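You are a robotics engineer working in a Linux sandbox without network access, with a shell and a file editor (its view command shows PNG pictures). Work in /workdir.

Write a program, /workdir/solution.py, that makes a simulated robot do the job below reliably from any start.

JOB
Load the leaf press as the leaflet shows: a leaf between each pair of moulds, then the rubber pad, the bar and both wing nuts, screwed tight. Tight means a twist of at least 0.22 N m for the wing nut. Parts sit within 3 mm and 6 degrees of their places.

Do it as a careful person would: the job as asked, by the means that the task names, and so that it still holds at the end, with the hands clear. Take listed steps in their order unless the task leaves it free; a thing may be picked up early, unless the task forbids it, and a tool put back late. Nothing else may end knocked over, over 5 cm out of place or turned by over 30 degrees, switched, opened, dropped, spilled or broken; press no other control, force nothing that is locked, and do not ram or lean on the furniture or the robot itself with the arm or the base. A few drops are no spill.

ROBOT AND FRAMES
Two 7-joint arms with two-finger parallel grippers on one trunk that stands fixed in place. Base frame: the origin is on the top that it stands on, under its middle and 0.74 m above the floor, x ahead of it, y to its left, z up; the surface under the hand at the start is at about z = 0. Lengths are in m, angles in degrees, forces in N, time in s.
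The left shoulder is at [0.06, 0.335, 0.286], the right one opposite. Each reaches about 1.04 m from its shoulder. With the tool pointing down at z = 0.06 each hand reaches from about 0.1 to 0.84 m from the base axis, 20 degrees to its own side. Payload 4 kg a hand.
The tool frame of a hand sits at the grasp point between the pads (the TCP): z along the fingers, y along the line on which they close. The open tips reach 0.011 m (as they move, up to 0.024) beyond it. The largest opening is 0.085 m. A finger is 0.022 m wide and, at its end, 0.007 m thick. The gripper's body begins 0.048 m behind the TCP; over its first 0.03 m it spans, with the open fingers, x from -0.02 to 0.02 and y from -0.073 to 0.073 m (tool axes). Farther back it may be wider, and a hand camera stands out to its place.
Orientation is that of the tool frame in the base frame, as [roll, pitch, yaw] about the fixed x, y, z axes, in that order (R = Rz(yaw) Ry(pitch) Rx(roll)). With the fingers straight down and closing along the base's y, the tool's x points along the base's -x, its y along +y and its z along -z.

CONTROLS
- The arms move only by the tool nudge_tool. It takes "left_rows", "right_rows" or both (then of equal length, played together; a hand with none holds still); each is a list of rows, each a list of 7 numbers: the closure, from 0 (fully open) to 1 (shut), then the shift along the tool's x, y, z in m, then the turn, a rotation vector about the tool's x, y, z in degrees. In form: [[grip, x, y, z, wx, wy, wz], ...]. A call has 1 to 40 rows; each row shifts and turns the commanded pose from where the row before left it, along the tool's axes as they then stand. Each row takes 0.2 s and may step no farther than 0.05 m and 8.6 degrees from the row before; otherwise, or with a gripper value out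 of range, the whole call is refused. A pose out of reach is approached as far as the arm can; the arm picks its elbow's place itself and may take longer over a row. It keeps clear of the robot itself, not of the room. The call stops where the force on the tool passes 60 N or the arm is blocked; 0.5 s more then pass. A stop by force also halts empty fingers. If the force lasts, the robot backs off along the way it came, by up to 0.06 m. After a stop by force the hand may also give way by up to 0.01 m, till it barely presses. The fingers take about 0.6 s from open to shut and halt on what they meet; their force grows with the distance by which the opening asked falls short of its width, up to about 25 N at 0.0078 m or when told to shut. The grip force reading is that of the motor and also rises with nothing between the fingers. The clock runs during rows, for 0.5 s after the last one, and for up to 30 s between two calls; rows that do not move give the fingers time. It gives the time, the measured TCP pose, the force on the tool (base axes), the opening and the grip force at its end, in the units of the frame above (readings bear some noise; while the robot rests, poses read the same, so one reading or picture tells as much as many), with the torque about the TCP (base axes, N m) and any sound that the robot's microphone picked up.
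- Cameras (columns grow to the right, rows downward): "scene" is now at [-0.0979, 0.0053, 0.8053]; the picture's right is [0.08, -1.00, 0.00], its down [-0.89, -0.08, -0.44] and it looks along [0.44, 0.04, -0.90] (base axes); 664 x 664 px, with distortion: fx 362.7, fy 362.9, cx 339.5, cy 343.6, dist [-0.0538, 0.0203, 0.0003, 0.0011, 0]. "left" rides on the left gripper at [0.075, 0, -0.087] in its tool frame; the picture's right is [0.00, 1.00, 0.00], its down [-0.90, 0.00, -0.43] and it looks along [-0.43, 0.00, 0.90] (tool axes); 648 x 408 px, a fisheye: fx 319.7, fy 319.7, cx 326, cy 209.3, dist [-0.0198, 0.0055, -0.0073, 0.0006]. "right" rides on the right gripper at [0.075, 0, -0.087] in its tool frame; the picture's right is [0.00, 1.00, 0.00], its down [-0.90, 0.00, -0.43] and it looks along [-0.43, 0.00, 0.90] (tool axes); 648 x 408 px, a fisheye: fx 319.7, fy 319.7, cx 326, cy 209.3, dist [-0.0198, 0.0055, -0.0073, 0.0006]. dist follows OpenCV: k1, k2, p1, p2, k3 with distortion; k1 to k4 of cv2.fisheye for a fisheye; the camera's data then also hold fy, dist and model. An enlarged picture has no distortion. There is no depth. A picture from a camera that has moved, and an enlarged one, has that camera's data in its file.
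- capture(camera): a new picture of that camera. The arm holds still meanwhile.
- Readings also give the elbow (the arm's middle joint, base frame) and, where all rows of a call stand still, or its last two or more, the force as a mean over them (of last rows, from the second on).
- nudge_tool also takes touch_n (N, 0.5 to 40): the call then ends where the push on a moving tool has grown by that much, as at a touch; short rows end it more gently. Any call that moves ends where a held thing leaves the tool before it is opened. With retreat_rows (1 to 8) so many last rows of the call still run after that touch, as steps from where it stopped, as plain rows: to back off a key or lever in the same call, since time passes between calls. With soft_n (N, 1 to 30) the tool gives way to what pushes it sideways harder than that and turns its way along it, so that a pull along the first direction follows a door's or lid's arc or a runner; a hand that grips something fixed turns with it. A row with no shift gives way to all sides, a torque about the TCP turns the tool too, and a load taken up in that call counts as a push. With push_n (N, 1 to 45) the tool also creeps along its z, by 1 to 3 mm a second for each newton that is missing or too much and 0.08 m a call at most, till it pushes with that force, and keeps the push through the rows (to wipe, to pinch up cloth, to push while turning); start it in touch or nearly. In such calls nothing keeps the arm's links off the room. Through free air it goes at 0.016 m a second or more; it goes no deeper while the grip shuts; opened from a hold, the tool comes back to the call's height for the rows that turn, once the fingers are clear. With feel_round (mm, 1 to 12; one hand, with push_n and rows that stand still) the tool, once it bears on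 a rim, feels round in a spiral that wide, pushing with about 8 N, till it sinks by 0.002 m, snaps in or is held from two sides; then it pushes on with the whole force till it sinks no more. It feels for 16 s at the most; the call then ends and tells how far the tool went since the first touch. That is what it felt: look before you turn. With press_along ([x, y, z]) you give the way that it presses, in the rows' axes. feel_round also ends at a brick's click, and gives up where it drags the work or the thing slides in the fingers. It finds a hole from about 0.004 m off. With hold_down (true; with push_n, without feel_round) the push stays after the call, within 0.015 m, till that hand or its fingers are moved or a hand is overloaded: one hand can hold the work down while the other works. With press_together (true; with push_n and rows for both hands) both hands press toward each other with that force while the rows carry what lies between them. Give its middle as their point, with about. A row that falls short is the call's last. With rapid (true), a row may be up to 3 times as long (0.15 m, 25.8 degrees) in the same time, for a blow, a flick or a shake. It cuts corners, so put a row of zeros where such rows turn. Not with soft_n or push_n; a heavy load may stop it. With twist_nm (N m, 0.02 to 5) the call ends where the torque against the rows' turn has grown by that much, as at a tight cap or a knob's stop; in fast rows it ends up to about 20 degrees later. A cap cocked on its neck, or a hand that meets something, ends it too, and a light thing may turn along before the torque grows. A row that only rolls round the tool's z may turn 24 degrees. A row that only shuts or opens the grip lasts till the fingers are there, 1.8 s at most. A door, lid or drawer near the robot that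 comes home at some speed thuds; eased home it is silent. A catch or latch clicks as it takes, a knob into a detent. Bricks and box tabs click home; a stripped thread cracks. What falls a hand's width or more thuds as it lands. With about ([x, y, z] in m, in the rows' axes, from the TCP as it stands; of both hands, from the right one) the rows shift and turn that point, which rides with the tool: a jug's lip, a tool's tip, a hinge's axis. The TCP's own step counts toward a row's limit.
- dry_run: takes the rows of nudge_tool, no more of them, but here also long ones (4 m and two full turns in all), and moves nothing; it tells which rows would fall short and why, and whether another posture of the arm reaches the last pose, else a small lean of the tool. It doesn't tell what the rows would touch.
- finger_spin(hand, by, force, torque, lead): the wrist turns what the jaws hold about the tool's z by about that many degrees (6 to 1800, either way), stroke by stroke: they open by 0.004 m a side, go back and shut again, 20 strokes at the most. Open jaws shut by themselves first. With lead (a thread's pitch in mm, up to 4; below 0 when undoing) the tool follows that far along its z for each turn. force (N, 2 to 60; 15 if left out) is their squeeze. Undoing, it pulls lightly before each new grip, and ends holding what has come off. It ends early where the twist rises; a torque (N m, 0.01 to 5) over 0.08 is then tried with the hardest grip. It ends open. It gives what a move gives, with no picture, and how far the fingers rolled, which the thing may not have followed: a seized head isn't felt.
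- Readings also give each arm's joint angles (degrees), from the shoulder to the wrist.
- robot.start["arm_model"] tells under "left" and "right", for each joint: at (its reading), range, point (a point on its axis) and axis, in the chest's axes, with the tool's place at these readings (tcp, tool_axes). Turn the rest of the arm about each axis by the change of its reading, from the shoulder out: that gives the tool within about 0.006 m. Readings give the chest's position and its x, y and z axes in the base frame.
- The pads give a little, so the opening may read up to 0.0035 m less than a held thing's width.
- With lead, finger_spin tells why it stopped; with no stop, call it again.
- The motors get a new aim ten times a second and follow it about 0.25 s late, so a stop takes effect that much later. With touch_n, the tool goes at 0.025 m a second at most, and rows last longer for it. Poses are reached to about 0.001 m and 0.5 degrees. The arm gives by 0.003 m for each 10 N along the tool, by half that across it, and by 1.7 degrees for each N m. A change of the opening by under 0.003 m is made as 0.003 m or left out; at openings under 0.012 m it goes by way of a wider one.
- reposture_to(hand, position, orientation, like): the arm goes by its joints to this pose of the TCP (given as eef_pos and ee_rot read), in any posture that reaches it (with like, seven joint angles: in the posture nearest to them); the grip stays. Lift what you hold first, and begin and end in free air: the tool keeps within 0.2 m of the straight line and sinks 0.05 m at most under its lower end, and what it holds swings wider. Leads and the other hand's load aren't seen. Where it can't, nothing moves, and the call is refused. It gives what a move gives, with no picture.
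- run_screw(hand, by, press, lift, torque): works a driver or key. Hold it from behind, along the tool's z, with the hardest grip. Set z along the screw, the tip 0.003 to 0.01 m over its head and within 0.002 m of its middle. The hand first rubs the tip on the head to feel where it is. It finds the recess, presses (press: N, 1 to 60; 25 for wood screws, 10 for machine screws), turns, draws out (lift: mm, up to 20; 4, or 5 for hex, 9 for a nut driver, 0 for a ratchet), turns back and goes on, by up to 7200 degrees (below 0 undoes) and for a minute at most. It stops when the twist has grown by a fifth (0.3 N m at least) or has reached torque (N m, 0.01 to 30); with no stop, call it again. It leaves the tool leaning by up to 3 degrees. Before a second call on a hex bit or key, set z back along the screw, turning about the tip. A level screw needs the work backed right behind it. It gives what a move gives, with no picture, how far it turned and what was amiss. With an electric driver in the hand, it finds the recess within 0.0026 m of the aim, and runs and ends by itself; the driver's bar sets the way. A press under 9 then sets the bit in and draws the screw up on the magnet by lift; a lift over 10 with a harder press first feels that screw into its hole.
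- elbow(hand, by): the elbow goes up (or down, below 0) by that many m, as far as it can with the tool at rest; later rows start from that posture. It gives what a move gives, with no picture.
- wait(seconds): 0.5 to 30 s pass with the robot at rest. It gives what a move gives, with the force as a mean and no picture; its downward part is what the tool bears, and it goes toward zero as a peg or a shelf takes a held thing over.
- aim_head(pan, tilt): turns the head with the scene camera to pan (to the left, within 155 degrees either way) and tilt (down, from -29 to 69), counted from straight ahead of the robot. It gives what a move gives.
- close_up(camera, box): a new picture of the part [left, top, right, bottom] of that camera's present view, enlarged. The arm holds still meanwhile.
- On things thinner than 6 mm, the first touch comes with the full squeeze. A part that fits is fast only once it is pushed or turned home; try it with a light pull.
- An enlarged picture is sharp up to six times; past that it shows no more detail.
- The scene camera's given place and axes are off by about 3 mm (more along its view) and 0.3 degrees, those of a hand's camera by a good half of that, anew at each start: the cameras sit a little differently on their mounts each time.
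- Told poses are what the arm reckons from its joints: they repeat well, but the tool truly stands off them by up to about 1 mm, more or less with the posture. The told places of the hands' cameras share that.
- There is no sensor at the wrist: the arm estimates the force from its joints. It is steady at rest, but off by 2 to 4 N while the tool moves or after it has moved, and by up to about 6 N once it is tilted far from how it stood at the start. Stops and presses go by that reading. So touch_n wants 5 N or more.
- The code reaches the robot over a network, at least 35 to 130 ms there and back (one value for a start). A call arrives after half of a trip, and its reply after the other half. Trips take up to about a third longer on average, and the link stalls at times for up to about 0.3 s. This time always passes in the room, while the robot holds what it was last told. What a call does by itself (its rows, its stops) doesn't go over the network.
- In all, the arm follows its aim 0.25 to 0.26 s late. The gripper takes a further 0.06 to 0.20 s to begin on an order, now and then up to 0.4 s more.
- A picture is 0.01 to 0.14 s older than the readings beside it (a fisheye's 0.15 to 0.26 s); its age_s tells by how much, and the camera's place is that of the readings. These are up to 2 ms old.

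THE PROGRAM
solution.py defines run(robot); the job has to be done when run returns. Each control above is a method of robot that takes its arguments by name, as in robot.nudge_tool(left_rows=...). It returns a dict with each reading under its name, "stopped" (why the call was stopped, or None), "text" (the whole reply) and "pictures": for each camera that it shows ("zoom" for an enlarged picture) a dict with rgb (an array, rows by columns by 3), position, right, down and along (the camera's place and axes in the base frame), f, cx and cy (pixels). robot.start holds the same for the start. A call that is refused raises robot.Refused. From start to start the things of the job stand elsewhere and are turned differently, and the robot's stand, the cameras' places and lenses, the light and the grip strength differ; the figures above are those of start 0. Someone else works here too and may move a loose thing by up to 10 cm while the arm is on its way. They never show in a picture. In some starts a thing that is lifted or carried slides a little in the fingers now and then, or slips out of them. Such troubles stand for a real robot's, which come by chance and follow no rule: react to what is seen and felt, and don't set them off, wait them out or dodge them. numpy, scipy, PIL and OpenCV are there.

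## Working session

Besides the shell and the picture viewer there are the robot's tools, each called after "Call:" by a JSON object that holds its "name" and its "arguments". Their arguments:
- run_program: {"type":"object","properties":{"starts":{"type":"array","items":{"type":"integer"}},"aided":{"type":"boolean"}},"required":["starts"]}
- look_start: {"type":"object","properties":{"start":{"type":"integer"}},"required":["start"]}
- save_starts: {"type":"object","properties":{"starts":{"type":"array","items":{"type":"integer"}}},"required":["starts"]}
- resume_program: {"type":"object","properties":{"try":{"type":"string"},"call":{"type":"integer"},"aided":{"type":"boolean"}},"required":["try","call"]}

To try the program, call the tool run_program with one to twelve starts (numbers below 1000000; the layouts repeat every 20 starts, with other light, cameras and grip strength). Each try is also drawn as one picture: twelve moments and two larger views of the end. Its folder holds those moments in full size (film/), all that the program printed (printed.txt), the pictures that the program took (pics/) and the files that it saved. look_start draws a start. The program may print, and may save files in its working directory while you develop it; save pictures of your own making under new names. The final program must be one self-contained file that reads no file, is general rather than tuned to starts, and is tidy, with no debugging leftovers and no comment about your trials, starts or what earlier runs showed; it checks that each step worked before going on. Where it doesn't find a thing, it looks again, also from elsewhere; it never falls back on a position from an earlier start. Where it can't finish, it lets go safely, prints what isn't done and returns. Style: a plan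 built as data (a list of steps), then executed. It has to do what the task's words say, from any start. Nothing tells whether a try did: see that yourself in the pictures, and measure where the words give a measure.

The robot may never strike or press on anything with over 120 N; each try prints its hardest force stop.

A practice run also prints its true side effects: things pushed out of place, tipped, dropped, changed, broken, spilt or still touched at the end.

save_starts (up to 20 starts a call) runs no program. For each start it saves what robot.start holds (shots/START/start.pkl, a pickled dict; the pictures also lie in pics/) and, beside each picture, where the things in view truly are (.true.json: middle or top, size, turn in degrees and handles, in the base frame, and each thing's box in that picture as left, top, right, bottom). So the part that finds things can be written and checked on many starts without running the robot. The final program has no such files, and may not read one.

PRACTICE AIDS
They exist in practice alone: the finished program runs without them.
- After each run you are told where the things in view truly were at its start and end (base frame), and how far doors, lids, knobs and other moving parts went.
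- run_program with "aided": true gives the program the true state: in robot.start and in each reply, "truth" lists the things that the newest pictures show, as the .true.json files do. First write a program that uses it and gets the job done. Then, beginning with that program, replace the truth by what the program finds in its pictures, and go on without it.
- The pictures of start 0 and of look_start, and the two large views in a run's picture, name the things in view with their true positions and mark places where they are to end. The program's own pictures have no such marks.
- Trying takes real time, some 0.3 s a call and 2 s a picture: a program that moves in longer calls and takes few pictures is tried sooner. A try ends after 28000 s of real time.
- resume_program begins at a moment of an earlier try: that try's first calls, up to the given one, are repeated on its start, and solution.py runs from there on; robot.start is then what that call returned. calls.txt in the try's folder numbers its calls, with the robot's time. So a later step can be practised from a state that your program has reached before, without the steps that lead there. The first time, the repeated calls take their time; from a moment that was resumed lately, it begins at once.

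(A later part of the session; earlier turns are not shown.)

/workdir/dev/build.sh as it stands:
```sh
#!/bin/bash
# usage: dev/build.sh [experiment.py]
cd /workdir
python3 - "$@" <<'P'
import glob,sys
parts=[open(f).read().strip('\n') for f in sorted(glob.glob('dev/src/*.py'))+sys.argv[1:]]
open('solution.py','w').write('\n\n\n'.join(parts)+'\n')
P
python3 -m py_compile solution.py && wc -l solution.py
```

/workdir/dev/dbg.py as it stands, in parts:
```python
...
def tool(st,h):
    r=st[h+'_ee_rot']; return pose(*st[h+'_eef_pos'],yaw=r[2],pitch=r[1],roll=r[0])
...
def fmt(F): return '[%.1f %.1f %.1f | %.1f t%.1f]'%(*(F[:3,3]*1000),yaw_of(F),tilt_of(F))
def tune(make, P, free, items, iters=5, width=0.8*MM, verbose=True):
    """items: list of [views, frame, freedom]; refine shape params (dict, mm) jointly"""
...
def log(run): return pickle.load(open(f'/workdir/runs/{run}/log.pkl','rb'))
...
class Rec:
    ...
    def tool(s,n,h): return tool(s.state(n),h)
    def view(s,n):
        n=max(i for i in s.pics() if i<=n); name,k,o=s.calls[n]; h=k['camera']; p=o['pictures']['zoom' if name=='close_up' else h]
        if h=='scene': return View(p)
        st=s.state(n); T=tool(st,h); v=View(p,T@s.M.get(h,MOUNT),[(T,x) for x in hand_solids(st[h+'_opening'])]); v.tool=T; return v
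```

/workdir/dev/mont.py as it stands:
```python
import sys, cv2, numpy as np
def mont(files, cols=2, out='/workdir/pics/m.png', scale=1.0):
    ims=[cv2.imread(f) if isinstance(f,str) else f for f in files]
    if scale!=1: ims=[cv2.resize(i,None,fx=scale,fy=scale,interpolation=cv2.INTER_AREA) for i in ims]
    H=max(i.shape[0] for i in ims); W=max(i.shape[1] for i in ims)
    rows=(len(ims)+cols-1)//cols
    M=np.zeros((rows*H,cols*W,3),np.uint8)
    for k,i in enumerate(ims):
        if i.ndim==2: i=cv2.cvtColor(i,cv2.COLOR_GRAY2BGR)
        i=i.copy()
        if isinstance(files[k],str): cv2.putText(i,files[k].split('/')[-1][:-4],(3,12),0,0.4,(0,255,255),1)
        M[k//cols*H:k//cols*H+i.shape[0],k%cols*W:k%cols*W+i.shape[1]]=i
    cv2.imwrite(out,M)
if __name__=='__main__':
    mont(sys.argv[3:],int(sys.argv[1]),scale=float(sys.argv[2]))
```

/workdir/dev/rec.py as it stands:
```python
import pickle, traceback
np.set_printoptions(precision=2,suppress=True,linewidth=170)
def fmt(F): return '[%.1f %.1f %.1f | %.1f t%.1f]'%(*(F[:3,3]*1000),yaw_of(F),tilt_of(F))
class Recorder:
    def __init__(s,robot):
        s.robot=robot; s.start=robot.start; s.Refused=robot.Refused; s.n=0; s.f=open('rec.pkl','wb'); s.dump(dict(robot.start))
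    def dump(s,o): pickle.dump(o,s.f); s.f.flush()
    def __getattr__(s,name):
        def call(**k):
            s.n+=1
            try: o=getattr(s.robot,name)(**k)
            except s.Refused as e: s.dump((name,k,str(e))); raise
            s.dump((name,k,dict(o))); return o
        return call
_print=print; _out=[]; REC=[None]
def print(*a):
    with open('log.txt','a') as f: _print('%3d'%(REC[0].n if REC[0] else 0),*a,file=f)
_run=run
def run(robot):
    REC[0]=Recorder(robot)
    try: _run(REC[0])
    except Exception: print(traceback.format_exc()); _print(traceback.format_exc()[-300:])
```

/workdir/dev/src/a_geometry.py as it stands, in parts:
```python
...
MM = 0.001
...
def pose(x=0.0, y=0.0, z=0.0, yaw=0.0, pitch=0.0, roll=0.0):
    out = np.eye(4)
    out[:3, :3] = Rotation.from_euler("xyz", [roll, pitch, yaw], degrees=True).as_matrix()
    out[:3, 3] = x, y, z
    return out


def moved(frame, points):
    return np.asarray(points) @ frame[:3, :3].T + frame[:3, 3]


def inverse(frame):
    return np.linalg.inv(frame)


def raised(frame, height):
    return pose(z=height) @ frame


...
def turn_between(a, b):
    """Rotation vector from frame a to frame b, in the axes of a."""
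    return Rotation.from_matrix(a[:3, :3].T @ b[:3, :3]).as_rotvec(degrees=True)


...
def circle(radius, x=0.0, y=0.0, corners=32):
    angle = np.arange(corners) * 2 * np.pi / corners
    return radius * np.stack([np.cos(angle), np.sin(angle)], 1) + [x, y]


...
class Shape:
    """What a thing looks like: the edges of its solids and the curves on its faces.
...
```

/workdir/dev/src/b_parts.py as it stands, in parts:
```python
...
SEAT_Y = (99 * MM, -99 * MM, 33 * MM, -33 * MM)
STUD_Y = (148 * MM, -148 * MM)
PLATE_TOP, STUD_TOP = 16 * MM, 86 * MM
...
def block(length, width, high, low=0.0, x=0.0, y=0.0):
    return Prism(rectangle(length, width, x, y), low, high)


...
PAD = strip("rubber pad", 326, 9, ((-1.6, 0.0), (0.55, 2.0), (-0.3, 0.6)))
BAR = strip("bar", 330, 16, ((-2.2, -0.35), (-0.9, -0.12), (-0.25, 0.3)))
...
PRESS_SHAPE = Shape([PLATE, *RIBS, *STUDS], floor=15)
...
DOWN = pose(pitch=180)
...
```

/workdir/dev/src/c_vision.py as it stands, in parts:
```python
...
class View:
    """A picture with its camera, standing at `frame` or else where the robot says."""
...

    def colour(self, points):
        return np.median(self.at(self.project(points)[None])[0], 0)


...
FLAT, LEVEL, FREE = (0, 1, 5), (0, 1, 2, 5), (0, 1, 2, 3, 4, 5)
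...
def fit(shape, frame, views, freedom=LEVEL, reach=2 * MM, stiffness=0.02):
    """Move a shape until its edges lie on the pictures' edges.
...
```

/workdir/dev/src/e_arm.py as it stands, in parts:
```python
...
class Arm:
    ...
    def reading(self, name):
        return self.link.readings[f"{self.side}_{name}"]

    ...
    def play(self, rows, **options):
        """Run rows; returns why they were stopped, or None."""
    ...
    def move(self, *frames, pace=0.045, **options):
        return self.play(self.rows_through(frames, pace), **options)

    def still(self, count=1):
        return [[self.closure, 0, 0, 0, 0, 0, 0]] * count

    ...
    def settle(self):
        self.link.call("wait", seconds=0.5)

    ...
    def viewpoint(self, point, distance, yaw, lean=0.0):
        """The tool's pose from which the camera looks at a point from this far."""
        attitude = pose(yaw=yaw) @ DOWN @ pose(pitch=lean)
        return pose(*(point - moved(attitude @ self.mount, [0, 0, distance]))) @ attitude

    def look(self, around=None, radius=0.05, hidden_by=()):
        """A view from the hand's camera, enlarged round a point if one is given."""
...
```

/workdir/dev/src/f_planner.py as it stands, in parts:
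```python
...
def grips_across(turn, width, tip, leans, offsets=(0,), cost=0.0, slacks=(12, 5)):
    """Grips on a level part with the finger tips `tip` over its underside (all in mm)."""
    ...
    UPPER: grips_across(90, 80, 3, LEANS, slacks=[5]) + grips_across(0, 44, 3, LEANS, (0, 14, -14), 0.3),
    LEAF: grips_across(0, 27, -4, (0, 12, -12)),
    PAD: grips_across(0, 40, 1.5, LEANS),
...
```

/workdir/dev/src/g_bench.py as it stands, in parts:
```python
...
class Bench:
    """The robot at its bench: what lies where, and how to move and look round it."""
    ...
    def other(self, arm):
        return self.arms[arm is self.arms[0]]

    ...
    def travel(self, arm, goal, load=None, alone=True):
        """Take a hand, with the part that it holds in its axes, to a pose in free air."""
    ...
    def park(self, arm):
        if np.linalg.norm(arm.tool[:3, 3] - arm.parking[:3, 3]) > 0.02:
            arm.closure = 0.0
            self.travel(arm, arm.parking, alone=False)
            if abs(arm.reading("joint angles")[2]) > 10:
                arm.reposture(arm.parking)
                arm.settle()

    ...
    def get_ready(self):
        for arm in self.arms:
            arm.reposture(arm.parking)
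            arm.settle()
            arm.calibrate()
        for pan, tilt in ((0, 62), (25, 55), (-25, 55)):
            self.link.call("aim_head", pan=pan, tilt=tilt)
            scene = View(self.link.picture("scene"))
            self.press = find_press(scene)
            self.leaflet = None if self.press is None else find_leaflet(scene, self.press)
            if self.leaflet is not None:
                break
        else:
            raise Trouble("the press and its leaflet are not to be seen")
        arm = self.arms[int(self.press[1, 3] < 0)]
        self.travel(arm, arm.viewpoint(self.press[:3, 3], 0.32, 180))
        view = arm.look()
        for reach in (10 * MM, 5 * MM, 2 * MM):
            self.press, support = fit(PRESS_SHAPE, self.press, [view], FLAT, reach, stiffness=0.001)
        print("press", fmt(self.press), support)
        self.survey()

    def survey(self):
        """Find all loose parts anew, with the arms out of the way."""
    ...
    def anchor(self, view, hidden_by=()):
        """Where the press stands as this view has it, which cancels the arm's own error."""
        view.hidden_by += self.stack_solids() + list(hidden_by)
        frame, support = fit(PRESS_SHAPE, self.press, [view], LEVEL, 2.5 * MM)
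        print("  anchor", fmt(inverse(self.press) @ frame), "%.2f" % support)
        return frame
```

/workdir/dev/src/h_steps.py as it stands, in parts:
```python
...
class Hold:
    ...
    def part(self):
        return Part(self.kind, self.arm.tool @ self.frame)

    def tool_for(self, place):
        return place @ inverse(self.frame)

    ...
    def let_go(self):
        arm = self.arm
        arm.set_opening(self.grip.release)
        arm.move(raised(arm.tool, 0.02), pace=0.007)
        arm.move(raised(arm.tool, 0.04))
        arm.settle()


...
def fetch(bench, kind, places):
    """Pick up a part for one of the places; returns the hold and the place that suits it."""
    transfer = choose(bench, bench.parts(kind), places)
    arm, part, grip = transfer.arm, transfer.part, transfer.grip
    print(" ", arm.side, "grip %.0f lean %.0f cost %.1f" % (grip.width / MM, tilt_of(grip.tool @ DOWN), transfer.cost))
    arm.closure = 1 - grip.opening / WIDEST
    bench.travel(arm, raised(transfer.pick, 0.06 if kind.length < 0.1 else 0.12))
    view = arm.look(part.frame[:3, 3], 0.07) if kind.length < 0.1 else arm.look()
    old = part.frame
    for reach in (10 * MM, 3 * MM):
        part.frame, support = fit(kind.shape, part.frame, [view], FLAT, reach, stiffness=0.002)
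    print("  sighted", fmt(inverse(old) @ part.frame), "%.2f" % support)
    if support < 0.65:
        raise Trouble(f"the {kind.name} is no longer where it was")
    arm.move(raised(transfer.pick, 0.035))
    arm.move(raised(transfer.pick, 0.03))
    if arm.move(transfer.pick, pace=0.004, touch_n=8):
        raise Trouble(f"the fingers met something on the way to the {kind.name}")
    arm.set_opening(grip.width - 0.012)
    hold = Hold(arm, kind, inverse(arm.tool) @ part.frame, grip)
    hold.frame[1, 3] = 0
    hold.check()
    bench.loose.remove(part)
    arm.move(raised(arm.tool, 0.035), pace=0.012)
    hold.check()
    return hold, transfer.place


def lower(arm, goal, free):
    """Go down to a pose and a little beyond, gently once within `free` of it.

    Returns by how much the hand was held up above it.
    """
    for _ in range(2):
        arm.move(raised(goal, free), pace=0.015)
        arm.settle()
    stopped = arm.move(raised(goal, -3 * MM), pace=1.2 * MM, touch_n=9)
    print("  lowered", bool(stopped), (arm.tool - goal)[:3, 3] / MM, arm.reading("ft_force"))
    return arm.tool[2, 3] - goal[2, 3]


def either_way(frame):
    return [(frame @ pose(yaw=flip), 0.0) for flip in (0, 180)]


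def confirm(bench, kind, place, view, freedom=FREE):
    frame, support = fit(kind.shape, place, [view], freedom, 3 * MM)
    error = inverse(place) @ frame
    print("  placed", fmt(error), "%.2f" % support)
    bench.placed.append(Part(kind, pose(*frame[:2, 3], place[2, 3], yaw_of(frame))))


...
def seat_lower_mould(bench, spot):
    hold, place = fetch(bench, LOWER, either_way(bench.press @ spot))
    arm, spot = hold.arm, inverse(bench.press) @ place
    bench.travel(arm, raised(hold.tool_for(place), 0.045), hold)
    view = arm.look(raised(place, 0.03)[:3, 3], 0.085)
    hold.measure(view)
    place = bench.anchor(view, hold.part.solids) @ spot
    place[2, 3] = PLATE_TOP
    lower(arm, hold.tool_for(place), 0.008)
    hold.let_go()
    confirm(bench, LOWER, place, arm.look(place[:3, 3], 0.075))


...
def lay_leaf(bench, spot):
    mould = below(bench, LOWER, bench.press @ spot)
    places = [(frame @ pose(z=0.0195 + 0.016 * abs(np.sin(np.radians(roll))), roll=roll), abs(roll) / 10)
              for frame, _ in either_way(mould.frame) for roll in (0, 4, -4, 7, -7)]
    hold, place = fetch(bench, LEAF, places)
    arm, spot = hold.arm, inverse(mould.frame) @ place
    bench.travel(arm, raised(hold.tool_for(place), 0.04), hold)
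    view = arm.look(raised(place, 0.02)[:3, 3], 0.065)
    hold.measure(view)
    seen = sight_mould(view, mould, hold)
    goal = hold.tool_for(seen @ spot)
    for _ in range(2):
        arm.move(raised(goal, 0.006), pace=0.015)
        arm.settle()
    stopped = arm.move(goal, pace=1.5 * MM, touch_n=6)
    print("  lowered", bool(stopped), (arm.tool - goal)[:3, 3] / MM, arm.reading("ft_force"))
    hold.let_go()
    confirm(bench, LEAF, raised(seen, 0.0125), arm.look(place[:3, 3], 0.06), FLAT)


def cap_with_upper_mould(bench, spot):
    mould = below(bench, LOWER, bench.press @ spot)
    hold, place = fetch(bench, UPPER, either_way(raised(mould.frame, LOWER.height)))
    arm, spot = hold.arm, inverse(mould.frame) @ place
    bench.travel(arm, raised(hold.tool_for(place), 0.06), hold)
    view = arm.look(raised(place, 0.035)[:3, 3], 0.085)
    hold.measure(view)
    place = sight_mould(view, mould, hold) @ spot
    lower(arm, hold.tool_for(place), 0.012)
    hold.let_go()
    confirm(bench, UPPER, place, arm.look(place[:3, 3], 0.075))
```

View /workdir/pics/m.png

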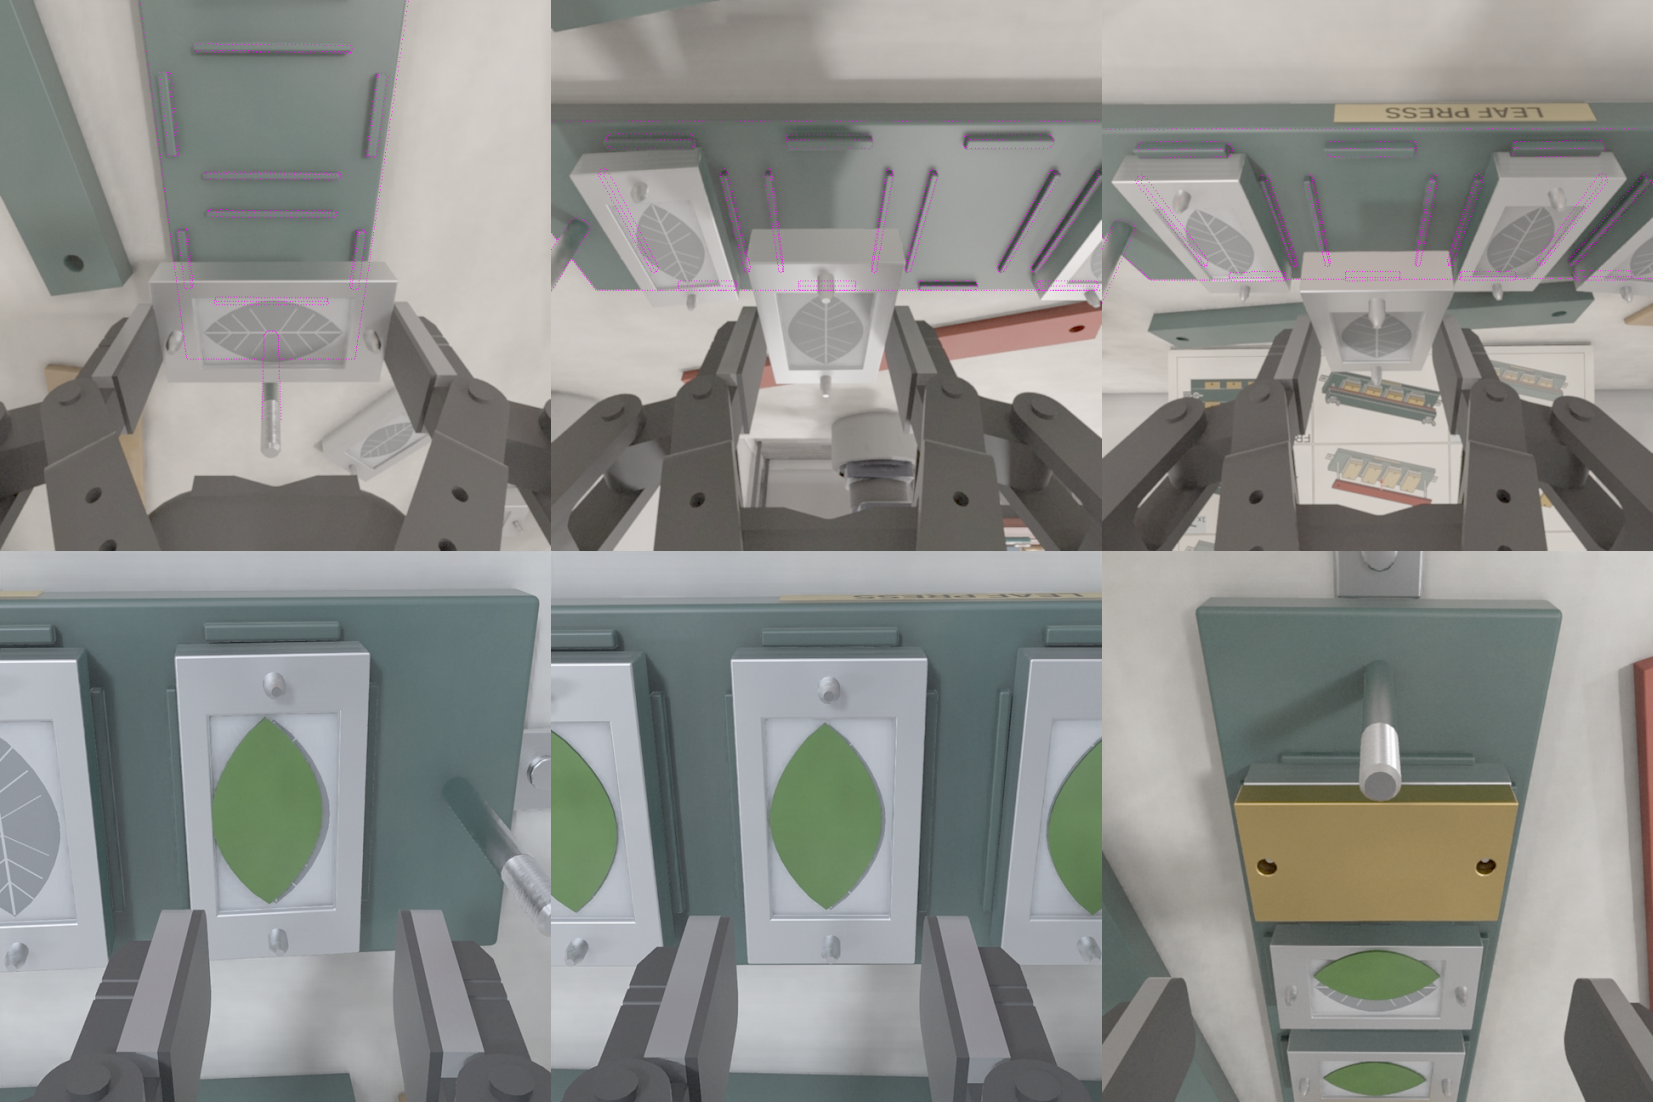

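```bash
cd /workdir && sed -n 26,40p runs/008_start8/log.txt | cut -c1-100; cat > /tmp/b.py <<'E'
exec(open('/workdir/dev/dbg.py').read())
A=Rec('008_start8')
cmd=None
for n in range(19,126):
    name,k,o=A.calls[n]
    if name=='nudge_tool' and 'left_rows' in k:
        T=A.tool(n-1,'left'); G=T.copy()
        if cmd is None: cmd=T.copy()
        for r in k['left_rows']:
            D=pose(*r[1:4]); D[:3,:3]=Rotation.from_rotvec(r[4:],degrees=True).as_matrix(); G=G@D; cmd=cmd@D
        E=A.tool(n,'left'); W=A.tool(n+1,'left') if A.calls[n+1][0]=='wait' else E
        if n<62 or n>103: print(n,len(k['left_rows']),'move',(G-T)[:3,3]*1000,'err',(E-G)[:3,3]*1000,'settle',(W-E)[:3,3]*1000,'rot',turn_between(G,W),'vs cmd',(W-cmd)[:3,3]*1000,'stop' if o['stopped'] else '')
        if o['stopped'] or len(k['left_rows'])>12: cmd=W.copy()
E
python3 /tmp/b.py
```

```text
 72   anchor [-0.1 -0.1 0.2 | -0.1 t0.0] 0.73
 77   lowered False [ 0.2  -0.11  0.2 ] [-3.9, -0.1, 6.5]
 82   placed [0.8 0.4 -0.3 | -0.1 t0.3] 0.95
 82 seat_lower_mould -0.033
 82   left grip 44 lean 34 cost 6.5
 85   sighted [2.3 0.5 0.0 | -0.0 t0.0] 0.94
 93   in hand [-0.1 -0.1 0.4 | 0.1 t0.2] 0.90
 93   anchor [0.0 -0.3 0.3 | -0.0 t0.0] 0.74
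 98   lowered True [-0.3  0.2  0.2] [-5.3, -0.3, 2.7]
103   placed [0.4 0.3 -0.2 | 0.1 t0.2] 0.90
103 lay_leaf 0.099
103   left grip 27 lean 0 cost 2.6
106   sighted [1.1 -5.3 0.0 | 2.6 t0.0] 0.97
115   in hand [-0.8 -0.1 0.1 | 0.2 t0.7] 0.98
115   mould [-0.4 0.2 0.0 | 0.0 t0.0] 0.97
19 23 move [-137.1   -44.24 -256.31] err [-0.7   0.04  0.31] settle [0.1 0.3 0.2] rot [0.01 0.1  0.05] vs cmd [-0.6   0.34  0.51] 
22 1 move [ -0.61   0.1  -25.51] err [-0.19 -0.2   0.11] settle [0. 0. 0.] rot [-0.11  0.   -0.07] vs cmd [-0.19 -0.2   0.11] 
23 1 move [ 0.19  0.2  -5.11] err [0.41 0.8  0.01] settle [0. 0. 0.] rot [-0.11  0.   -0.07] vs cmd [0.21 0.61 0.11] 
24 8 move [ -0.41  -0.8  -30.01] err [ 0.71 -0.3  -0.09] settle [0. 0. 0.] rot [-0.09 -0.    0.03] vs cmd [0.82 0.32 0.02] 
25 2 move [0. 0. 0.] err [-0.2 -0.3  0. ] settle [0. 0. 0.] rot [0. 0. 0.] vs cmd [0.62 0.02 0.02] 
26 3 move [ 0.  0. 35.] err [-0.5 -0.2  0.7] settle [0. 0. 0.] rot [0.  0.1 0. ] vs cmd [ 0.3  -0.19  0.72] 
27 13 move [ -54.35 -164.55   25.3 ] err [-0.15 -0.55 -0.6 ] settle [-0.1  0.5 -0.1] rot [ 0.07 -0.3   0.31] vs cmd [ 0.68 -0.37  0.55] 
30 3 move [  0.41  -0.47 -36.51] err [-0.01  0.37 -0.39] settle [0.  0.  0.4] rot [-0.07  0.16  0.08] vs cmd [-0.01  0.37  0.01] 
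32 1 move [ 0.01 -0.37 -0.01] err [-0.11 -0.63 -0.39] settle [0.  0.1 0. ] rot [-0.07  0.16  0.08] vs cmd [-0.12 -0.17 -0.37] 
34 9 move [  0.11   0.53 -10.61] err [ 0.39 -0.43  3.41] settle [0. 0. 0.] rot [-0.13 -0.04 -0.22] vs cmd [ 0.24 -0.66  3.04] stop
35 2 move [0. 0. 0.] err [-0.1  0.1 -0.1] settle [0. 0. 0.] rot [ 0.46 -0.   -0.2 ] vs cmd [-0.1  0.1 -0.1] 
36 3 move [ 0.  0. 20.] err [ 0.1  0.7 -0. ] settle [0. 0. 0.] rot [0.02 0.1  0.1 ] vs cmd [-0.17  0.8  -0.1 ] 
37 1 move [ 0.  0. 40.] err [-0.4 -0.5 -0.4] settle [0.  0.  0.5] rot [-0.02 -0.1  -0.1 ] vs cmd [-0.91  0.37  0.  ] 
40 18 move [ 13.33 267.69  -7.29] err [0.97 0.11 0.09] settle [ 0.1 -0.3  0.3] rot [0.04 0.   0.21] vs cmd [-0.23  0.21  0.52] 
43 1 move [ -2.8    0.32 -25.39] err [-0.2   0.28 -0.01] settle [0. 0. 0.] rot [-0.04 -0.1  -0.18] vs cmd [-0.2   0.28 -0.01] 
44 1 move [ 0.2  -0.28 -4.99] err [0.2  0.08 0.09] settle [0. 0. 0.] rot [-0.02 -0.1  -0.09] vs cmd [-0.    0.36  0.08] 
45 8 move [ -0.2   -0.08 -30.09] err [-0.2  -0.02 -0.71] settle [0. 0. 0.] rot [-0.02 -0.1  -0.09] vs cmd [-0.29  0.29 -0.63] 
46 2 move [0. 0. 0.] err [0.2 0.  0.1] settle [0. 0. 0.] rot [0.34 0.2  0.2 ] vs cmd [-0.09  0.29 -0.53] 
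47 3 move [ 0.  0. 35.] err [0.5 0.1 0.4] settle [0. 0. 0.] rot [-0.1  0.1 -0. ] vs cmd [ 0.56  0.27 -0.13] 
48 40 move [  16.57 -403.58   23.52] err [-0.47 -0.22 -0.52] settle [0. 0. 0.] rot [-0.02 -0.09 -0.16] vs cmd [ 1.01  0.01 -1.84] 
49 5 move [-47.16 -58.28   1.99] err [0.26 0.48 0.71] settle [ 0.1  0.2 -0.3] rot [-0.03  0.28  0.19] vs cmd [0.36 0.68 0.41] 
52 3 move [  0.72  -0.01 -36.95] err [-0.12  0.01  0.05] settle [-0.2 -0.2  0.5] rot [ 0.08 -0.13  0.17] vs cmd [-0.14  0.54  0.95] 
54 1 move [ 0.32  0.19 -0.55] err [-0.22 -0.29  0.05] settle [0.  0.1 0.1] rot [-0.02 -0.13 -0.32] vs cmd [-0.36  0.35  1.1 ] 
56 10 move [  0.22   0.19 -11.15] err [ 0.48 -0.69  3.25] settle [0. 0. 0.] rot [ 0.08 -0.13  0.17] vs cmd [ 0.12 -0.34  4.35] stop
57 2 move [0. 0. 0.] err [ 0.1  0.8 -0.2] settle [0. 0. 0.] rot [0. 0. 0.] vs cmd [ 0.1  0.8 -0.2] 
58 3 move [ 0.  0. 20.] err [-0.2 -0.4  0.5] settle [0. 0. 0.] rot [0. 0. 0.] vs cmd [-0.1  0.4  0.3] 
59 1 move [ 0.  0. 40.] err [ 0.4 -0.1 -0.4] settle [ 0.   0.4 -0.3] rot [0. 0. 0.] vs cmd [ 0.3  0.7 -0.4] 
104 11 move [133.48 206.9   -6.44] err [ 1.72 -0.   -0.16] settle [ 0.1 -0.4  0.1] rot [-0.1  -0.1   0.13] vs cmd [-0.05  0.67 -0.36] 
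107 1 move [ -0.89  -4.97 -24.94] err [-0.11 -0.43 -0.36] settle [0. 0. 0.] rot [-0.2  -0.    0.38] vs cmd [-0.17  0.19 -0.71] 
108 1 move [ 0.11  0.43 -4.64] err [-0.71  0.77  0.24] settle [0. 0. 0.] rot [-0.1  -0.1  -0.12] vs cmd [-0.89  0.94 -0.48] 
109 8 move [  0.71  -0.77 -30.24] err [ 0.19 -0.03 -0.26] settle [0. 0. 0.] rot [ 0.4  -0.1  -0.12] vs cmd [-0.8   0.7  -0.74] 
110 2 move [0. 0. 0.] err [ 0.5 -0.1  0.3] settle [0. 0. 0.] rot [-0.   0.1 -0. ] vs cmd [-0.3   0.6  -0.44] 
111 3 move [ 0.  0. 35.] err [-0.4 -0.1  0.2] settle [0. 0. 0.] rot [-0.1 -0.  -0. ] vs cmd [-0.57  0.5  -0.24] 
112 40 move [-137.2   -69.68   23.99] err [ 0.5   0.58 -0.39] settle [0. 0. 0.] rot [ 0.23  0.2  -0.11] vs cmd [ 0.3   0.54 -0.02] 
113 3 move [-10.3   -1.99   0.16] err [-0.5  -0.91  0.34] settle [ 0.   0.1 -0.1] rot [-0.37 -0.25  0.23] vs cmd [-0.5  -0.81  0.24] 
116 3 move [ -0.12   0.1  -33.94] err [ 0.42 -0.7  -0.16] settle [-0.2  0.2  0.2] rot [-0.02 -0.13  0.06] vs cmd [-0.15 -1.1   0.28] 
118 1 move [-0.22  0.5  -0.04] err [ 0.52  1.1  -0.16] settle [ 0.  -0.2  0. ] rot [-0.02 -0.13  0.06] vs cmd [ 0.37 -0.2   0.13] 
120 4 move [-0.52 -0.9  -5.84] err [-0.68 -0.3   0.24] settle [0. 0. 0.] rot [-0.01  0.32 -0.4 ] vs cmd [-0.26 -0.46  0.36] 
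121 2 move [0. 0. 0.] err [ 0.2  0.  -0.1] settle [0. 0. 0.] rot [ 0.1  -0.03  0.3 ] vs cmd [-0.06 -0.46  0.26] 
122 3 move [ 0.  0. 20.] err [-0.2  0.   0.1] settle [0. 0. 0.] rot [0. 0. 0.] vs cmd [-0.33 -0.57  0.36] 
123 1 move [ 0.  0. 40.] err [ 0.1 -0.3  0.6] settle [-0.3 -0.3 -0.5] rot [0. 0. 0.] vs cmd [-0.67 -1.4   0.46] 
```

```bash
cd /workdir && python3 - <<'E'
f='dev/src/c_vision.py'; s=open(f).read()
s=s.replace('''    def colour(self, points):''','''    def greens(self):
        """This view with green as its only contrast, which tells a leaf from its imprint."""
        red, green, blue = np.log(self.rgb + 8).transpose(2, 0, 1)
        rgb = np.dstack([100 + 80 * (2 * green - red - blue)] * 3)
        return View({**self.picture, "rgb": rgb}, self.frame, self.hidden_by)

    def colour(self, points):''')
s+='''

def best_fit(shape, frame, views, freedom=LEVEL, spread=1.5 * MM):
    """The best of several fits from starts round a frame; parallel edges mislead a single one."""
    shifts = [(0, 0), *circle(spread, corners=6)]
    fits = [fit(shape, pose(*shift) @ frame, views, freedom, spread * (1 if any(shift) else 2)) for shift in shifts]
    return max(fits, key=lambda hit: hit[1])
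'''
open(f,'w').write(s)
E
cat > /tmp/b.py <<'E'
exec(open('/workdir/dev/dbg.py').read())
A,B=Rec('008_start10'),Rec('008_start8')
def lens2(length,width,p,corners=16):
    u = np.linspace(-1, 1, corners + 1)[:-1]
    side = np.stack([u * length / 2, -width / 2 * (1 - np.abs(u) ** p)], 1)
    return np.vstack([side, -side])
def make(l=50,w=27,p=2.06): return Shape(marks=[(lens2(l,w,p),1,1)],spacing=1)
for green in (0,1):
    items=[]
    for R,ns,cs,yaw in ((A,(106,127,148,169),[(456,236),(463,292),(471,348),(478,403)],173),(B,(106,127,148,169),[(435,193),(434,249),(433,305),(432,361)],1)):
        for n in ns:
            v=R.view(n); v=v.greens() if green else v
            c=min(cs,key=lambda c:np.hypot(*(np.array(c)*MM-v.tool[:2,3])))
            F,sup=fit(make(),pose(c[0]*MM,c[1]*MM,0.018,yaw),[v],FLAT); items.append([[v],F,FLAT]); print(c,fmt(F),'%.2f'%sup,'%.1f'%(fit(make(),F,[v],LEVEL)[0][2,3]*1000))
    tune(make,dict(l=50,w=27,p=2.06),['l','w','p'],items)
t0=time.time()
for R,P0,ns in ((A,pose(0.3378,0.0258,0,0.3),(11,29,50,71,93)),(B,pose(0.2877,0.0241,0,0),(11,29,51,72,93))):
    for n in ns:
        v=R.view(n)
        if n>11: v.hidden_by+=[(v.tool,block(90,90,45,0))]
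        t0=time.time(); F,sup=best_fit(PRESS_SHAPE,P0,[v],FLAT); F2,s2=best_fit(PRESS_SHAPE,P0,[v],LEVEL); print(n,fmt(F),'%.2f'%sup,fmt(F2),'%.2f %.1fs'%(s2,time.time()-t0))
E
python3 /tmp/b.py
```

```text
(456, 236) [455.9 236.8 18.0 | 172.6 t0.0] 0.97 17.9
(463, 292) [463.2 292.0 18.0 | 172.8 t0.0] 0.97 17.6
(471, 348) [470.2 347.7 18.0 | 172.7 t0.0] 0.95 17.9
(478, 403) [477.7 403.3 18.0 | 172.7 t0.0] 0.96 17.8
(435, 193) [434.6 192.5 18.0 | 1.1 t0.0] 0.98 18.3
(435, 193) [435.0 193.0 18.0 | 1.0 t0.0] 0.00 18.0
(435, 193) [435.0 193.0 18.0 | 1.0 t0.0] 0.00 18.0
(435, 193) [435.0 193.0 18.0 | 1.0 t0.0] 0.00 18.0/workdir/dev/src/c_vision.py:119: RuntimeWarning: Mean of empty slice.
  scale = view.picture["f"] / np.linalg.norm(points - view.eye, axis=1).mean()
numpy/_core/_methods.py:144: RuntimeWarning: invalid value encountered in scalar divide
  ret = ret.dtype.type(ret / rcount)
Traceback (most recent call last):
  File "/tmp/b.py", line 15, in <module>
    tune(make,dict(l=50,w=27,p=2.06),['l','w','p'],items)
    ~~~~^^^^^^^^^^^^^^^^^^^^^^^^^^^^^^^^^^^^^^^^^^^^^^^^^
  File "<string>", line 44, in tune
  File "/workdir/dev/src/c_vision.py", line 124, in edge_offsets
    steps = np.arange(-np.ceil(reach) - 2, np.ceil(reach) + 2.25, 0.5)
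ValueError: arange: cannot compute length
```

```bash
cd /workdir && grep sighted runs/008_start8/log.txt | cut -c1-4 | tr '\n' ' '; sed -i 's/(B,(106,127,148,169)/(B,(106,128,150,171)/' /tmp/b.py; python3 /tmp/b.py
```

```text
 21   42   64   85  106  129  150  171  196  (456, 236) [455.9 236.8 18.0 | 172.6 t0.0] 0.97 17.9
(463, 292) [463.2 292.0 18.0 | 172.8 t0.0] 0.97 17.6
(471, 348) [470.2 347.7 18.0 | 172.7 t0.0] 0.95 17.9
(478, 403) [477.7 403.3 18.0 | 172.7 t0.0] 0.96 17.8
(435, 193) [434.6 192.5 18.0 | 1.1 t0.0] 0.98 18.3
(435, 193) [435.0 193.0 18.0 | 1.0 t0.0] 0.00 18.0
(433, 305) [432.3 304.6 18.0 | 1.0 t0.0] 0.98 18.3
(432, 361) [431.2 360.5 18.0 | 1.2 t0.0] 0.98 18.3/workdir/dev/src/c_vision.py:119: RuntimeWarning: Mean of empty slice.
  scale = view.picture["f"] / np.linalg.norm(points - view.eye, axis=1).mean()
numpy/_core/_methods.py:144: RuntimeWarning: invalid value encountered in scalar divide
  ret = ret.dtype.type(ret / rcount)
Traceback (most recent call last):
  File "/tmp/b.py", line 15, in <module>
    tune(make,dict(l=50,w=27,p=2.06),['l','w','p'],items)
    ~~~~^^^^^^^^^^^^^^^^^^^^^^^^^^^^^^^^^^^^^^^^^^^^^^^^^
  File "<string>", line 44, in tune
  File "/workdir/dev/src/c_vision.py", line 124, in edge_offsets
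    steps = np.arange(-np.ceil(reach) - 2, np.ceil(reach) + 2.25, 0.5)
ValueError: arange: cannot compute length
```

```bash
cd /workdir && sed -i 's/(B,(106,128,150,171)/(B,(106,129,150,171)/' /tmp/b.py; python3 /tmp/b.py
```

```text
(456, 236) [455.9 236.8 18.0 | 172.6 t0.0] 0.97 17.9
(463, 292) [463.2 292.0 18.0 | 172.8 t0.0] 0.97 17.6
(471, 348) [470.2 347.7 18.0 | 172.7 t0.0] 0.95 17.9
(478, 403) [477.7 403.3 18.0 | 172.7 t0.0] 0.96 17.8
(435, 193) [434.6 192.5 18.0 | 1.1 t0.0] 0.98 18.3
(434, 249) [433.5 248.3 18.0 | 1.1 t0.0] 0.98 18.1
(433, 305) [432.3 304.6 18.0 | 1.0 t0.0] 0.98 18.3
(432, 361) [431.2 360.5 18.0 | 1.2 t0.0] 0.98 18.3
rms px 0.344 {'l': 49.83, 'w': 27.02, 'p': 2.08}
rms px 0.326 {'l': 49.81, 'w': 27.01, 'p': 2.08}Traceback (most recent call last):
  File "/tmp/b.py", line 13, in <module>
    c=min(cs,key=lambda c:np.hypot(*(np.array(c)*MM-v.tool[:2,3])))
  File "/tmp/b.py", line 13, in <lambda>
    c=min(cs,key=lambda c:np.hypot(*(np.array(c)*MM-v.tool[:2,3])))
                                                    ^^^^^^
AttributeError: 'View' object has no attribute 'tool'
```

```bash
cd /workdir && sed -i 's/v=R.view(n); v=v.greens() if green else v/v=R.view(n); T=v.tool; v=v.greens() if green else v; v.tool=T/; s/for green in (0,1)/for green in (1,)/' /tmp/b.py; python3 /tmp/b.py
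```

```text
(456, 236) [456.2 236.8 18.0 | 173.0 t0.0] 0.98 18.2
(463, 292) [463.3 292.1 18.0 | 173.2 t0.0] 0.95 17.7
(471, 348) [470.4 347.7 18.0 | 173.1 t0.0] 0.96 17.7
(478, 403) [477.8 403.3 18.0 | 173.2 t0.0] 0.96 17.3
(435, 193) [434.7 192.6 18.0 | 1.4 t0.0] 0.97 18.3
(434, 249) [433.7 248.4 18.0 | 1.7 t0.0] 0.98 18.2
(433, 305) [432.4 304.7 18.0 | 1.6 t0.0] 0.97 18.4
(432, 361) [431.3 360.6 18.0 | 1.5 t0.0] 0.98 18.0
rms px 0.423 {'l': 49.83, 'w': 26.95, 'p': 2.09}
rms px 0.416 {'l': 49.8, 'w': 26.95, 'p': 2.09}
11 [337.7 25.8 0.0 | 0.3 t0.0] 0.68 [337.4 25.6 -1.6 | 0.3 t0.0] 0.77 3.4s
29 [338.5 24.0 0.0 | 0.2 t0.0] 0.70 [338.6 26.1 0.0 | 0.3 t0.0] 0.70 3.4s
50 [337.6 23.7 0.0 | 0.3 t0.0] 0.86 [337.6 23.7 -0.1 | 0.3 t0.0] 0.86 2.7s
71 [337.1 24.3 0.0 | -0.1 t0.0] 0.54 [337.3 24.3 0.3 | -0.0 t0.0] 0.53 3.4s
93 [337.3 23.5 0.0 | 0.3 t0.0] 0.52 [339.3 24.3 -0.7 | 0.3 t0.0] 0.53 3.4s
11 [287.7 25.1 0.0 | 0.1 t0.0] 0.83 [287.5 24.1 -0.7 | 0.0 t0.0] 0.81 3.4s
29 [287.9 24.3 0.0 | 0.0 t0.0] 0.91 [287.9 24.3 0.2 | 0.1 t0.0] 0.91 3.4s
51 [287.9 24.6 0.0 | 0.2 t0.0] 0.77 [287.9 24.6 0.0 | 0.2 t0.0] 0.77 3.4s
72 [287.3 23.8 0.0 | -0.2 t0.0] 0.61 [287.3 23.7 -0.0 | -0.2 t0.0] 0.60 3.5s
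93 [287.6 23.9 0.0 | -0.1 t0.0] 0.61 [287.8 23.9 0.3 | -0.1 t0.0] 0.62 3.5s
```

```bash
cd /workdir && python3 - <<'E'
f='dev/src/e_arm.py'; s=open(f).read()
s=s.replace('''    def still(self''','''    def steer(self, goal, pace=0.015):
        """Move to a pose in free air and correct until the readings bear it out."""
        self.move(goal, pace=pace)
        for _ in range(4):
            error = (goal - self.tool)[:3, 3]
            if np.linalg.norm(error) < 0.45 * MM:
                break
            self.move(pose(*(-0.3 * error)) @ goal)

    def press_down(self, force, rows, **options):
        down = self.tool[:3, :3].T @ [0, 0, -1]
        return self.play(rows, push_n=force, press_along=down.tolist(), **options)

    def still(self''')
open(f,'w').write(s)
f='dev/src/g_bench.py'; s=open(f).read()
a=s.index("        arm = self.arms[int(self.press"); b=s.index('        print("press"')
s=s[:a]+'''        arm, views = self.arms[0], []
        for y in (0.095, -0.095):
            point = moved(self.press, [0, y, PLATE_TOP])
            self.travel(arm, arm.viewpoint(point, 0.21, 180 - 40 * np.sign(y)))
            views.append(arm.look(point, 0.085))
        for reach in (12 * MM, 6 * MM):
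            self.press, _ = fit(PRESS_SHAPE, self.press, views, FLAT, reach, stiffness=0.001)
        self.press, support = best_fit(PRESS_SHAPE, self.press, views, FLAT)
'''+s[b:]
open(f,'w').write(s)
f='dev/src/h_steps.py'; s=open(f).read()
a=s.index("def lower("); b=s.index("def either_way")
s=s[:a]+'''def lower(arm, goal, free):
    """Go down to a pose, gently once within `free` of it, and feel for the way in if need be."""
    arm.steer(raised(goal, free))
    stopped = arm.move(raised(goal, -3 * MM), pace=1.2 * MM, touch_n=9)
    print("  lowered", bool(stopped), (arm.tool - goal)[:3, 3] / MM, arm.reading("ft_force"))
    if arm.tool[2, 3] - goal[2, 3] > 2.2 * MM:
        stopped = arm.press_down(10, arm.still(2), feel_round=4)
        print("  felt", stopped, (arm.tool - goal)[:3, 3] / MM, arm.reading("ft_force"), arm.link.readings["text"][:400])
    return arm.tool[2, 3] - goal[2, 3]


'''+s[b:]
s=s.replace('''    arm.move(raised(transfer.pick, 0.035))
    arm.move(raised(transfer.pick, 0.03))
''','''    arm.steer(raised(transfer.pick, 0.025))
''')
s=s.replace('''    place = bench.anchor(view, hold.part.solids) @ spot
    place[2, 3] = PLATE_TOP
    lower(arm, hold.tool_for(place), 0.008)
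''','''    lower(arm, MISS() @ hold.tool_for(place), 0.006)
''').replace("lower(arm, hold.tool_for(place), 0.012)","lower(arm, MISS() @ MISS() @ hold.tool_for(place), 0.011)")
s=s.replace('''    for _ in range(2):
        arm.move(raised(goal, 0.006), pace=0.015)
        arm.settle()
    stopped = arm.move(goal, pace=1.5 * MM, touch_n=6)
''','''    arm.move(raised(goal, 0.006), pace=0.015)
    stopped = arm.move(goal, pace=1.5 * MM, touch_n=6)
    if not stopped:
        arm.steer(goal)
''').replace("arm.look(place[:3, 3], 0.06), FLAT)","arm.look(place[:3, 3], 0.06).greens(), FLAT)").replace("z=0.0195 +","z=0.0185 +")
s=s.replace("frame, support = fit(kind.shape, place, [view], freedom, 3 * MM)","frame, support = best_fit(kind.shape, place, [view], freedom)")
s+='''

def thread_strip(bench, kind, spot):
    hold, place = fetch(bench, kind, either_way(bench.press @ spot))
    arm, helper = hold.arm, bench.other(hold.arm)
    above = STUD_TOP - place[2, 3] + 0.008
    bench.travel(arm, raised(hold.tool_for(place), above + 0.01), hold)
    arm.steer(raised(hold.tool_for(place), above))
    end = moved(bench.press, [0, helper.outward * STUD_Y[0], STUD_TOP])
    bench.travel(helper, pose(0.02, helper.outward * 0.09, 0.04) @ pose(*end, yaw=180) @ DOWN, alone=False)
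    views = [arm.look(), helper.look(raised(pose(*end), -0.02)[:3, 3], 0.07)]
    frame, support = best_fit(kind.shape, hold.part.frame, views, FREE)
    print("  in hand", fmt(inverse(hold.part.frame) @ frame), turn_between(hold.part.frame, frame), "%.2f" % support)
    for view in views:
        bench.anchor(view, [(frame, solid) for solid in kind.solids])
    hold.frame = inverse(arm.tool) @ frame
    goal = hold.tool_for(place)
    lower(arm, raised(goal, above - 0.016), 0.012)
    helper.look(raised(pose(*end), -0.02)[:3, 3], 0.07)
    stopped = arm.move(raised(goal, 0.003), pace=0.003, touch_n=12)
    print("  slid", bool(stopped), (arm.tool - goal)[:3, 3] / MM, arm.reading("ft_force"))
    lower(arm, goal, 0.003)
    hold.let_go()
    confirm(bench, kind, place, helper.look(raised(pose(*end), -0.02)[:3, 3], 0.07))
    bench.park(helper)
'''
open(f,'w').write(s)
f='dev/src/f_planner.py'; s=open(f).read()
s=s.replace("grips_across(0, 27, -4,","grips_across(0, 27, -3.5,")
open(f,'w').write(s)
E
cat > dev/x3.py <<'E'
_n=[0]
def MISS():
    _n[0]+=1; k=_n[0]
    if k<=4: return pose(*np.array([(0,2),(2,0),(-1.5,1.8),(1.8,-1.5)][k-1])*MM)
    return pose(*np.array([(0,1.6),(1.6,0),(-1.1,1.1),(0.6,-0.6)][(k-5)//2%4])*MM)
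def save(bench):
    pickle.dump(([a.mount for a in bench.arms],bench.press,bench.leaflet,[(p.kind.name,p.frame) for p in bench.loose],[(p.kind.name,p.frame) for p in bench.placed]),open('state.pkl','wb'))
def run(robot):
    bench=Bench(robot); bench.get_ready()
    for act in (seat_lower_mould,lay_leaf,cap_with_upper_mould):
        for y in SEAT_Y:
            print(act.__name__,y)
            try: act(bench,pose(0,y,PLATE_TOP))
            except Trouble as e:
                print('TROUBLE',e); bench.survey(); act(bench,pose(0,y,PLATE_TOP))
            save(bench)
    print('pad'); thread_strip(bench,PAD,pose(z=0.042,yaw=90)); save(bench)
    print('bar'); thread_strip(bench,BAR,pose(z=0.051,yaw=90)); save(bench)
    for a in bench.arms: bench.park(a)
E
dev/build.sh dev/x3.py dev/rec.py
```

```text
1243 solution.py
```

Call:
{"name": "run_program", "arguments": {"starts": [10,8]}}

```text
start 10: the program ran to its end; ended at 568 s after 339 calls; force stops 0; side effects: lp bar is still touched; picture: runs/009_start10/film.png
truly, at the start (base frame, m): lower mould middle [0.256, 0.266, 0.011], turned -41.0 degrees; leaf blank middle [0.478, 0.403, 0.019], turned -97.0 degrees; upper mould middle [0.276, -0.211, 0.006], turned -118.0 degrees; lower mould middle [0.17, 0.364, 0.011], turned -89.0 degrees; leaf blank middle [0.471, 0.348, 0.019], turned -97.0 degrees; upper mould middle [0.263, -0.345, 0.006], turned -115.0 degrees; lower mould middle [0.358, 0.258, 0.011], turned -87.0 degrees; leaf blank middle [0.463, 0.292, 0.019], turned -97.0 degrees; upper mould middle [0.38, -0.226, 0.006], turned -86.0 degrees; lower mould middle [0.346, 0.369, 0.011], turned -77.0 degrees; leaf blank middle [0.456, 0.236, 0.019], turned -97.0 degrees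; upper mould middle [0.347, -0.357, 0.006], turned 1.0 degrees; rubber pad middle [0.186, 0.024, 0.005], turned -71.0 degrees; press bar middle [0.46, -0.02, 0.008], turned -81.0 degrees; wing nut middle [0.461, -0.247, 0.01], turned -57.0 degrees; wing nut middle [0.542, -0.303, 0.012], turned 3.0 degrees
truly, at the end (base frame, m): lower mould middle [0.337, 0.057, 0.027], turned -90.0 degrees; upper mould middle [0.337, 0.057, 0.036], turned 90.0 degrees; lower mould middle [0.339, -0.008, 0.027], turned 90.0 degrees; upper mould middle [0.339, -0.008, 0.036], turned -90.0 degrees; lower mould middle [0.337, 0.124, 0.027], turned -90.0 degrees; upper mould middle [0.337, 0.124, 0.036], turned 90.0 degrees; lower mould middle [0.338, -0.075, 0.027], turned -91.0 degrees; upper mould middle [0.338, -0.075, 0.036], turned 89.0 degrees; rubber pad middle [0.339, 0.023, 0.047], turned 90.0 degrees; press bar middle [0.47, 0.031, 0.008], turned -81.0 degrees; wing nut middle [0.461, -0.247, 0.01], turned -57.0 degrees; wing nut middle [0.542, -0.303, 0.012], turned 3.0 degrees; leaflet middle [0.633, 0.0, 0.133], turned -89.0 degrees; leaf rest middle [0.467, 0.32, 0.009], turned -97.0 degrees; green stock box middle [0.648, 0.474, 0.029], turned -88.0 degrees
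nch, kind, either_way(bench.press @ spot))
                  ~~~~~^^^^^^^^^^^^^^^^^^^^^^^^^^^^^^^^^^^^^^^^^^^^^
  File "solution.py", line 1088, in fetch
    raise Trouble(f"the fingers met something on the way to the {kind.name}")
<run_path>.Trouble: the fingers met something on the way to the bar

start 8: the program ran to its end; ended at 212 s after 135 calls; force stops 0; side effects: none; picture: runs/009_start8/film.png
truly, at the start (base frame, m): lower mould middle [0.226, 0.278, 0.011], turned -81.0 degrees; leaf blank middle [0.432, 0.361, 0.019], turned -89.0 degrees; upper mould middle [0.176, -0.196, 0.006], turned -108.0 degrees; lower mould middle [0.163, 0.395, 0.011], turned -116.0 degrees; leaf blank middle [0.433, 0.305, 0.019], turned -89.0 degrees; upper mould middle [0.208, -0.345, 0.006], turned -101.0 degrees; lower mould middle [0.342, 0.288, 0.011], turned -93.0 degrees; leaf blank middle [0.434, 0.249, 0.019], turned -89.0 degrees; upper mould middle [0.322, -0.218, 0.006], turned 145.0 degrees; lower mould middle [0.284, 0.377, 0.011], turned -58.0 degrees; leaf blank middle [0.435, 0.193, 0.019], turned -89.0 degrees; upper mould middle [0.34, -0.323, 0.006], turned -102.0 degrees; rubber pad middle [0.185, 0.041, 0.005], turned -91.0 degrees; press bar middle [0.41, -0.016, 0.008], turned -92.0 degrees; wing nut middle [0.501, -0.258, 0.012], turned -47.0 degrees; wing nut middle [0.464, -0.347, 0.012], turned 31.0 degrees
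truly, at the end (base frame, m): lower mould middle [0.287, 0.058, 0.027], turned -90.0 degrees; leaf blank middle [0.432, 0.361, 0.019], turned -89.0 degrees; upper mould middle [0.176, -0.196, 0.006], turned -108.0 degrees; lower mould middle [0.288, -0.026, 0.03], turned -92.0 degrees; leaf blank middle [0.433, 0.305, 0.019], turned -89.0 degrees; upper mould middle [0.208, -0.345, 0.006], turned -101.0 degrees; lower mould middle [0.289, 0.123, 0.027], turned -90.0 degrees; leaf blank middle [0.434, 0.249, 0.019], turned -89.0 degrees; upper mould middle [0.322, -0.218, 0.006], turned 145.0 degrees; lower mould middle [0.288, -0.075, 0.027], turned -89.0 degrees; leaf blank middle [0.435, 0.193, 0.019], turned -89.0 degrees; upper mould middle [0.34, -0.323, 0.006], turned -102.0 degrees; rubber pad middle [0.185, 0.041, 0.005], turned -91.0 degrees; press bar middle [0.41, -0.016, 0.008], turned -92.0 degrees; wing nut middle [0.501, -0.258, 0.012], turned -47.0 degrees; wing nut middle [0.464, -0.347, 0.012], turned 31.0 degrees
^^^^^^^^^
  File "solution.py", line 1074, in fetch
    transfer = choose(bench, bench.parts(kind), places)
  File "solution.py", line 1068, in choose
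    raise Trouble("no part of that kind is found where it can be gripped")
<run_path>.Trouble: no part of that kind is found where it can be gripped
```

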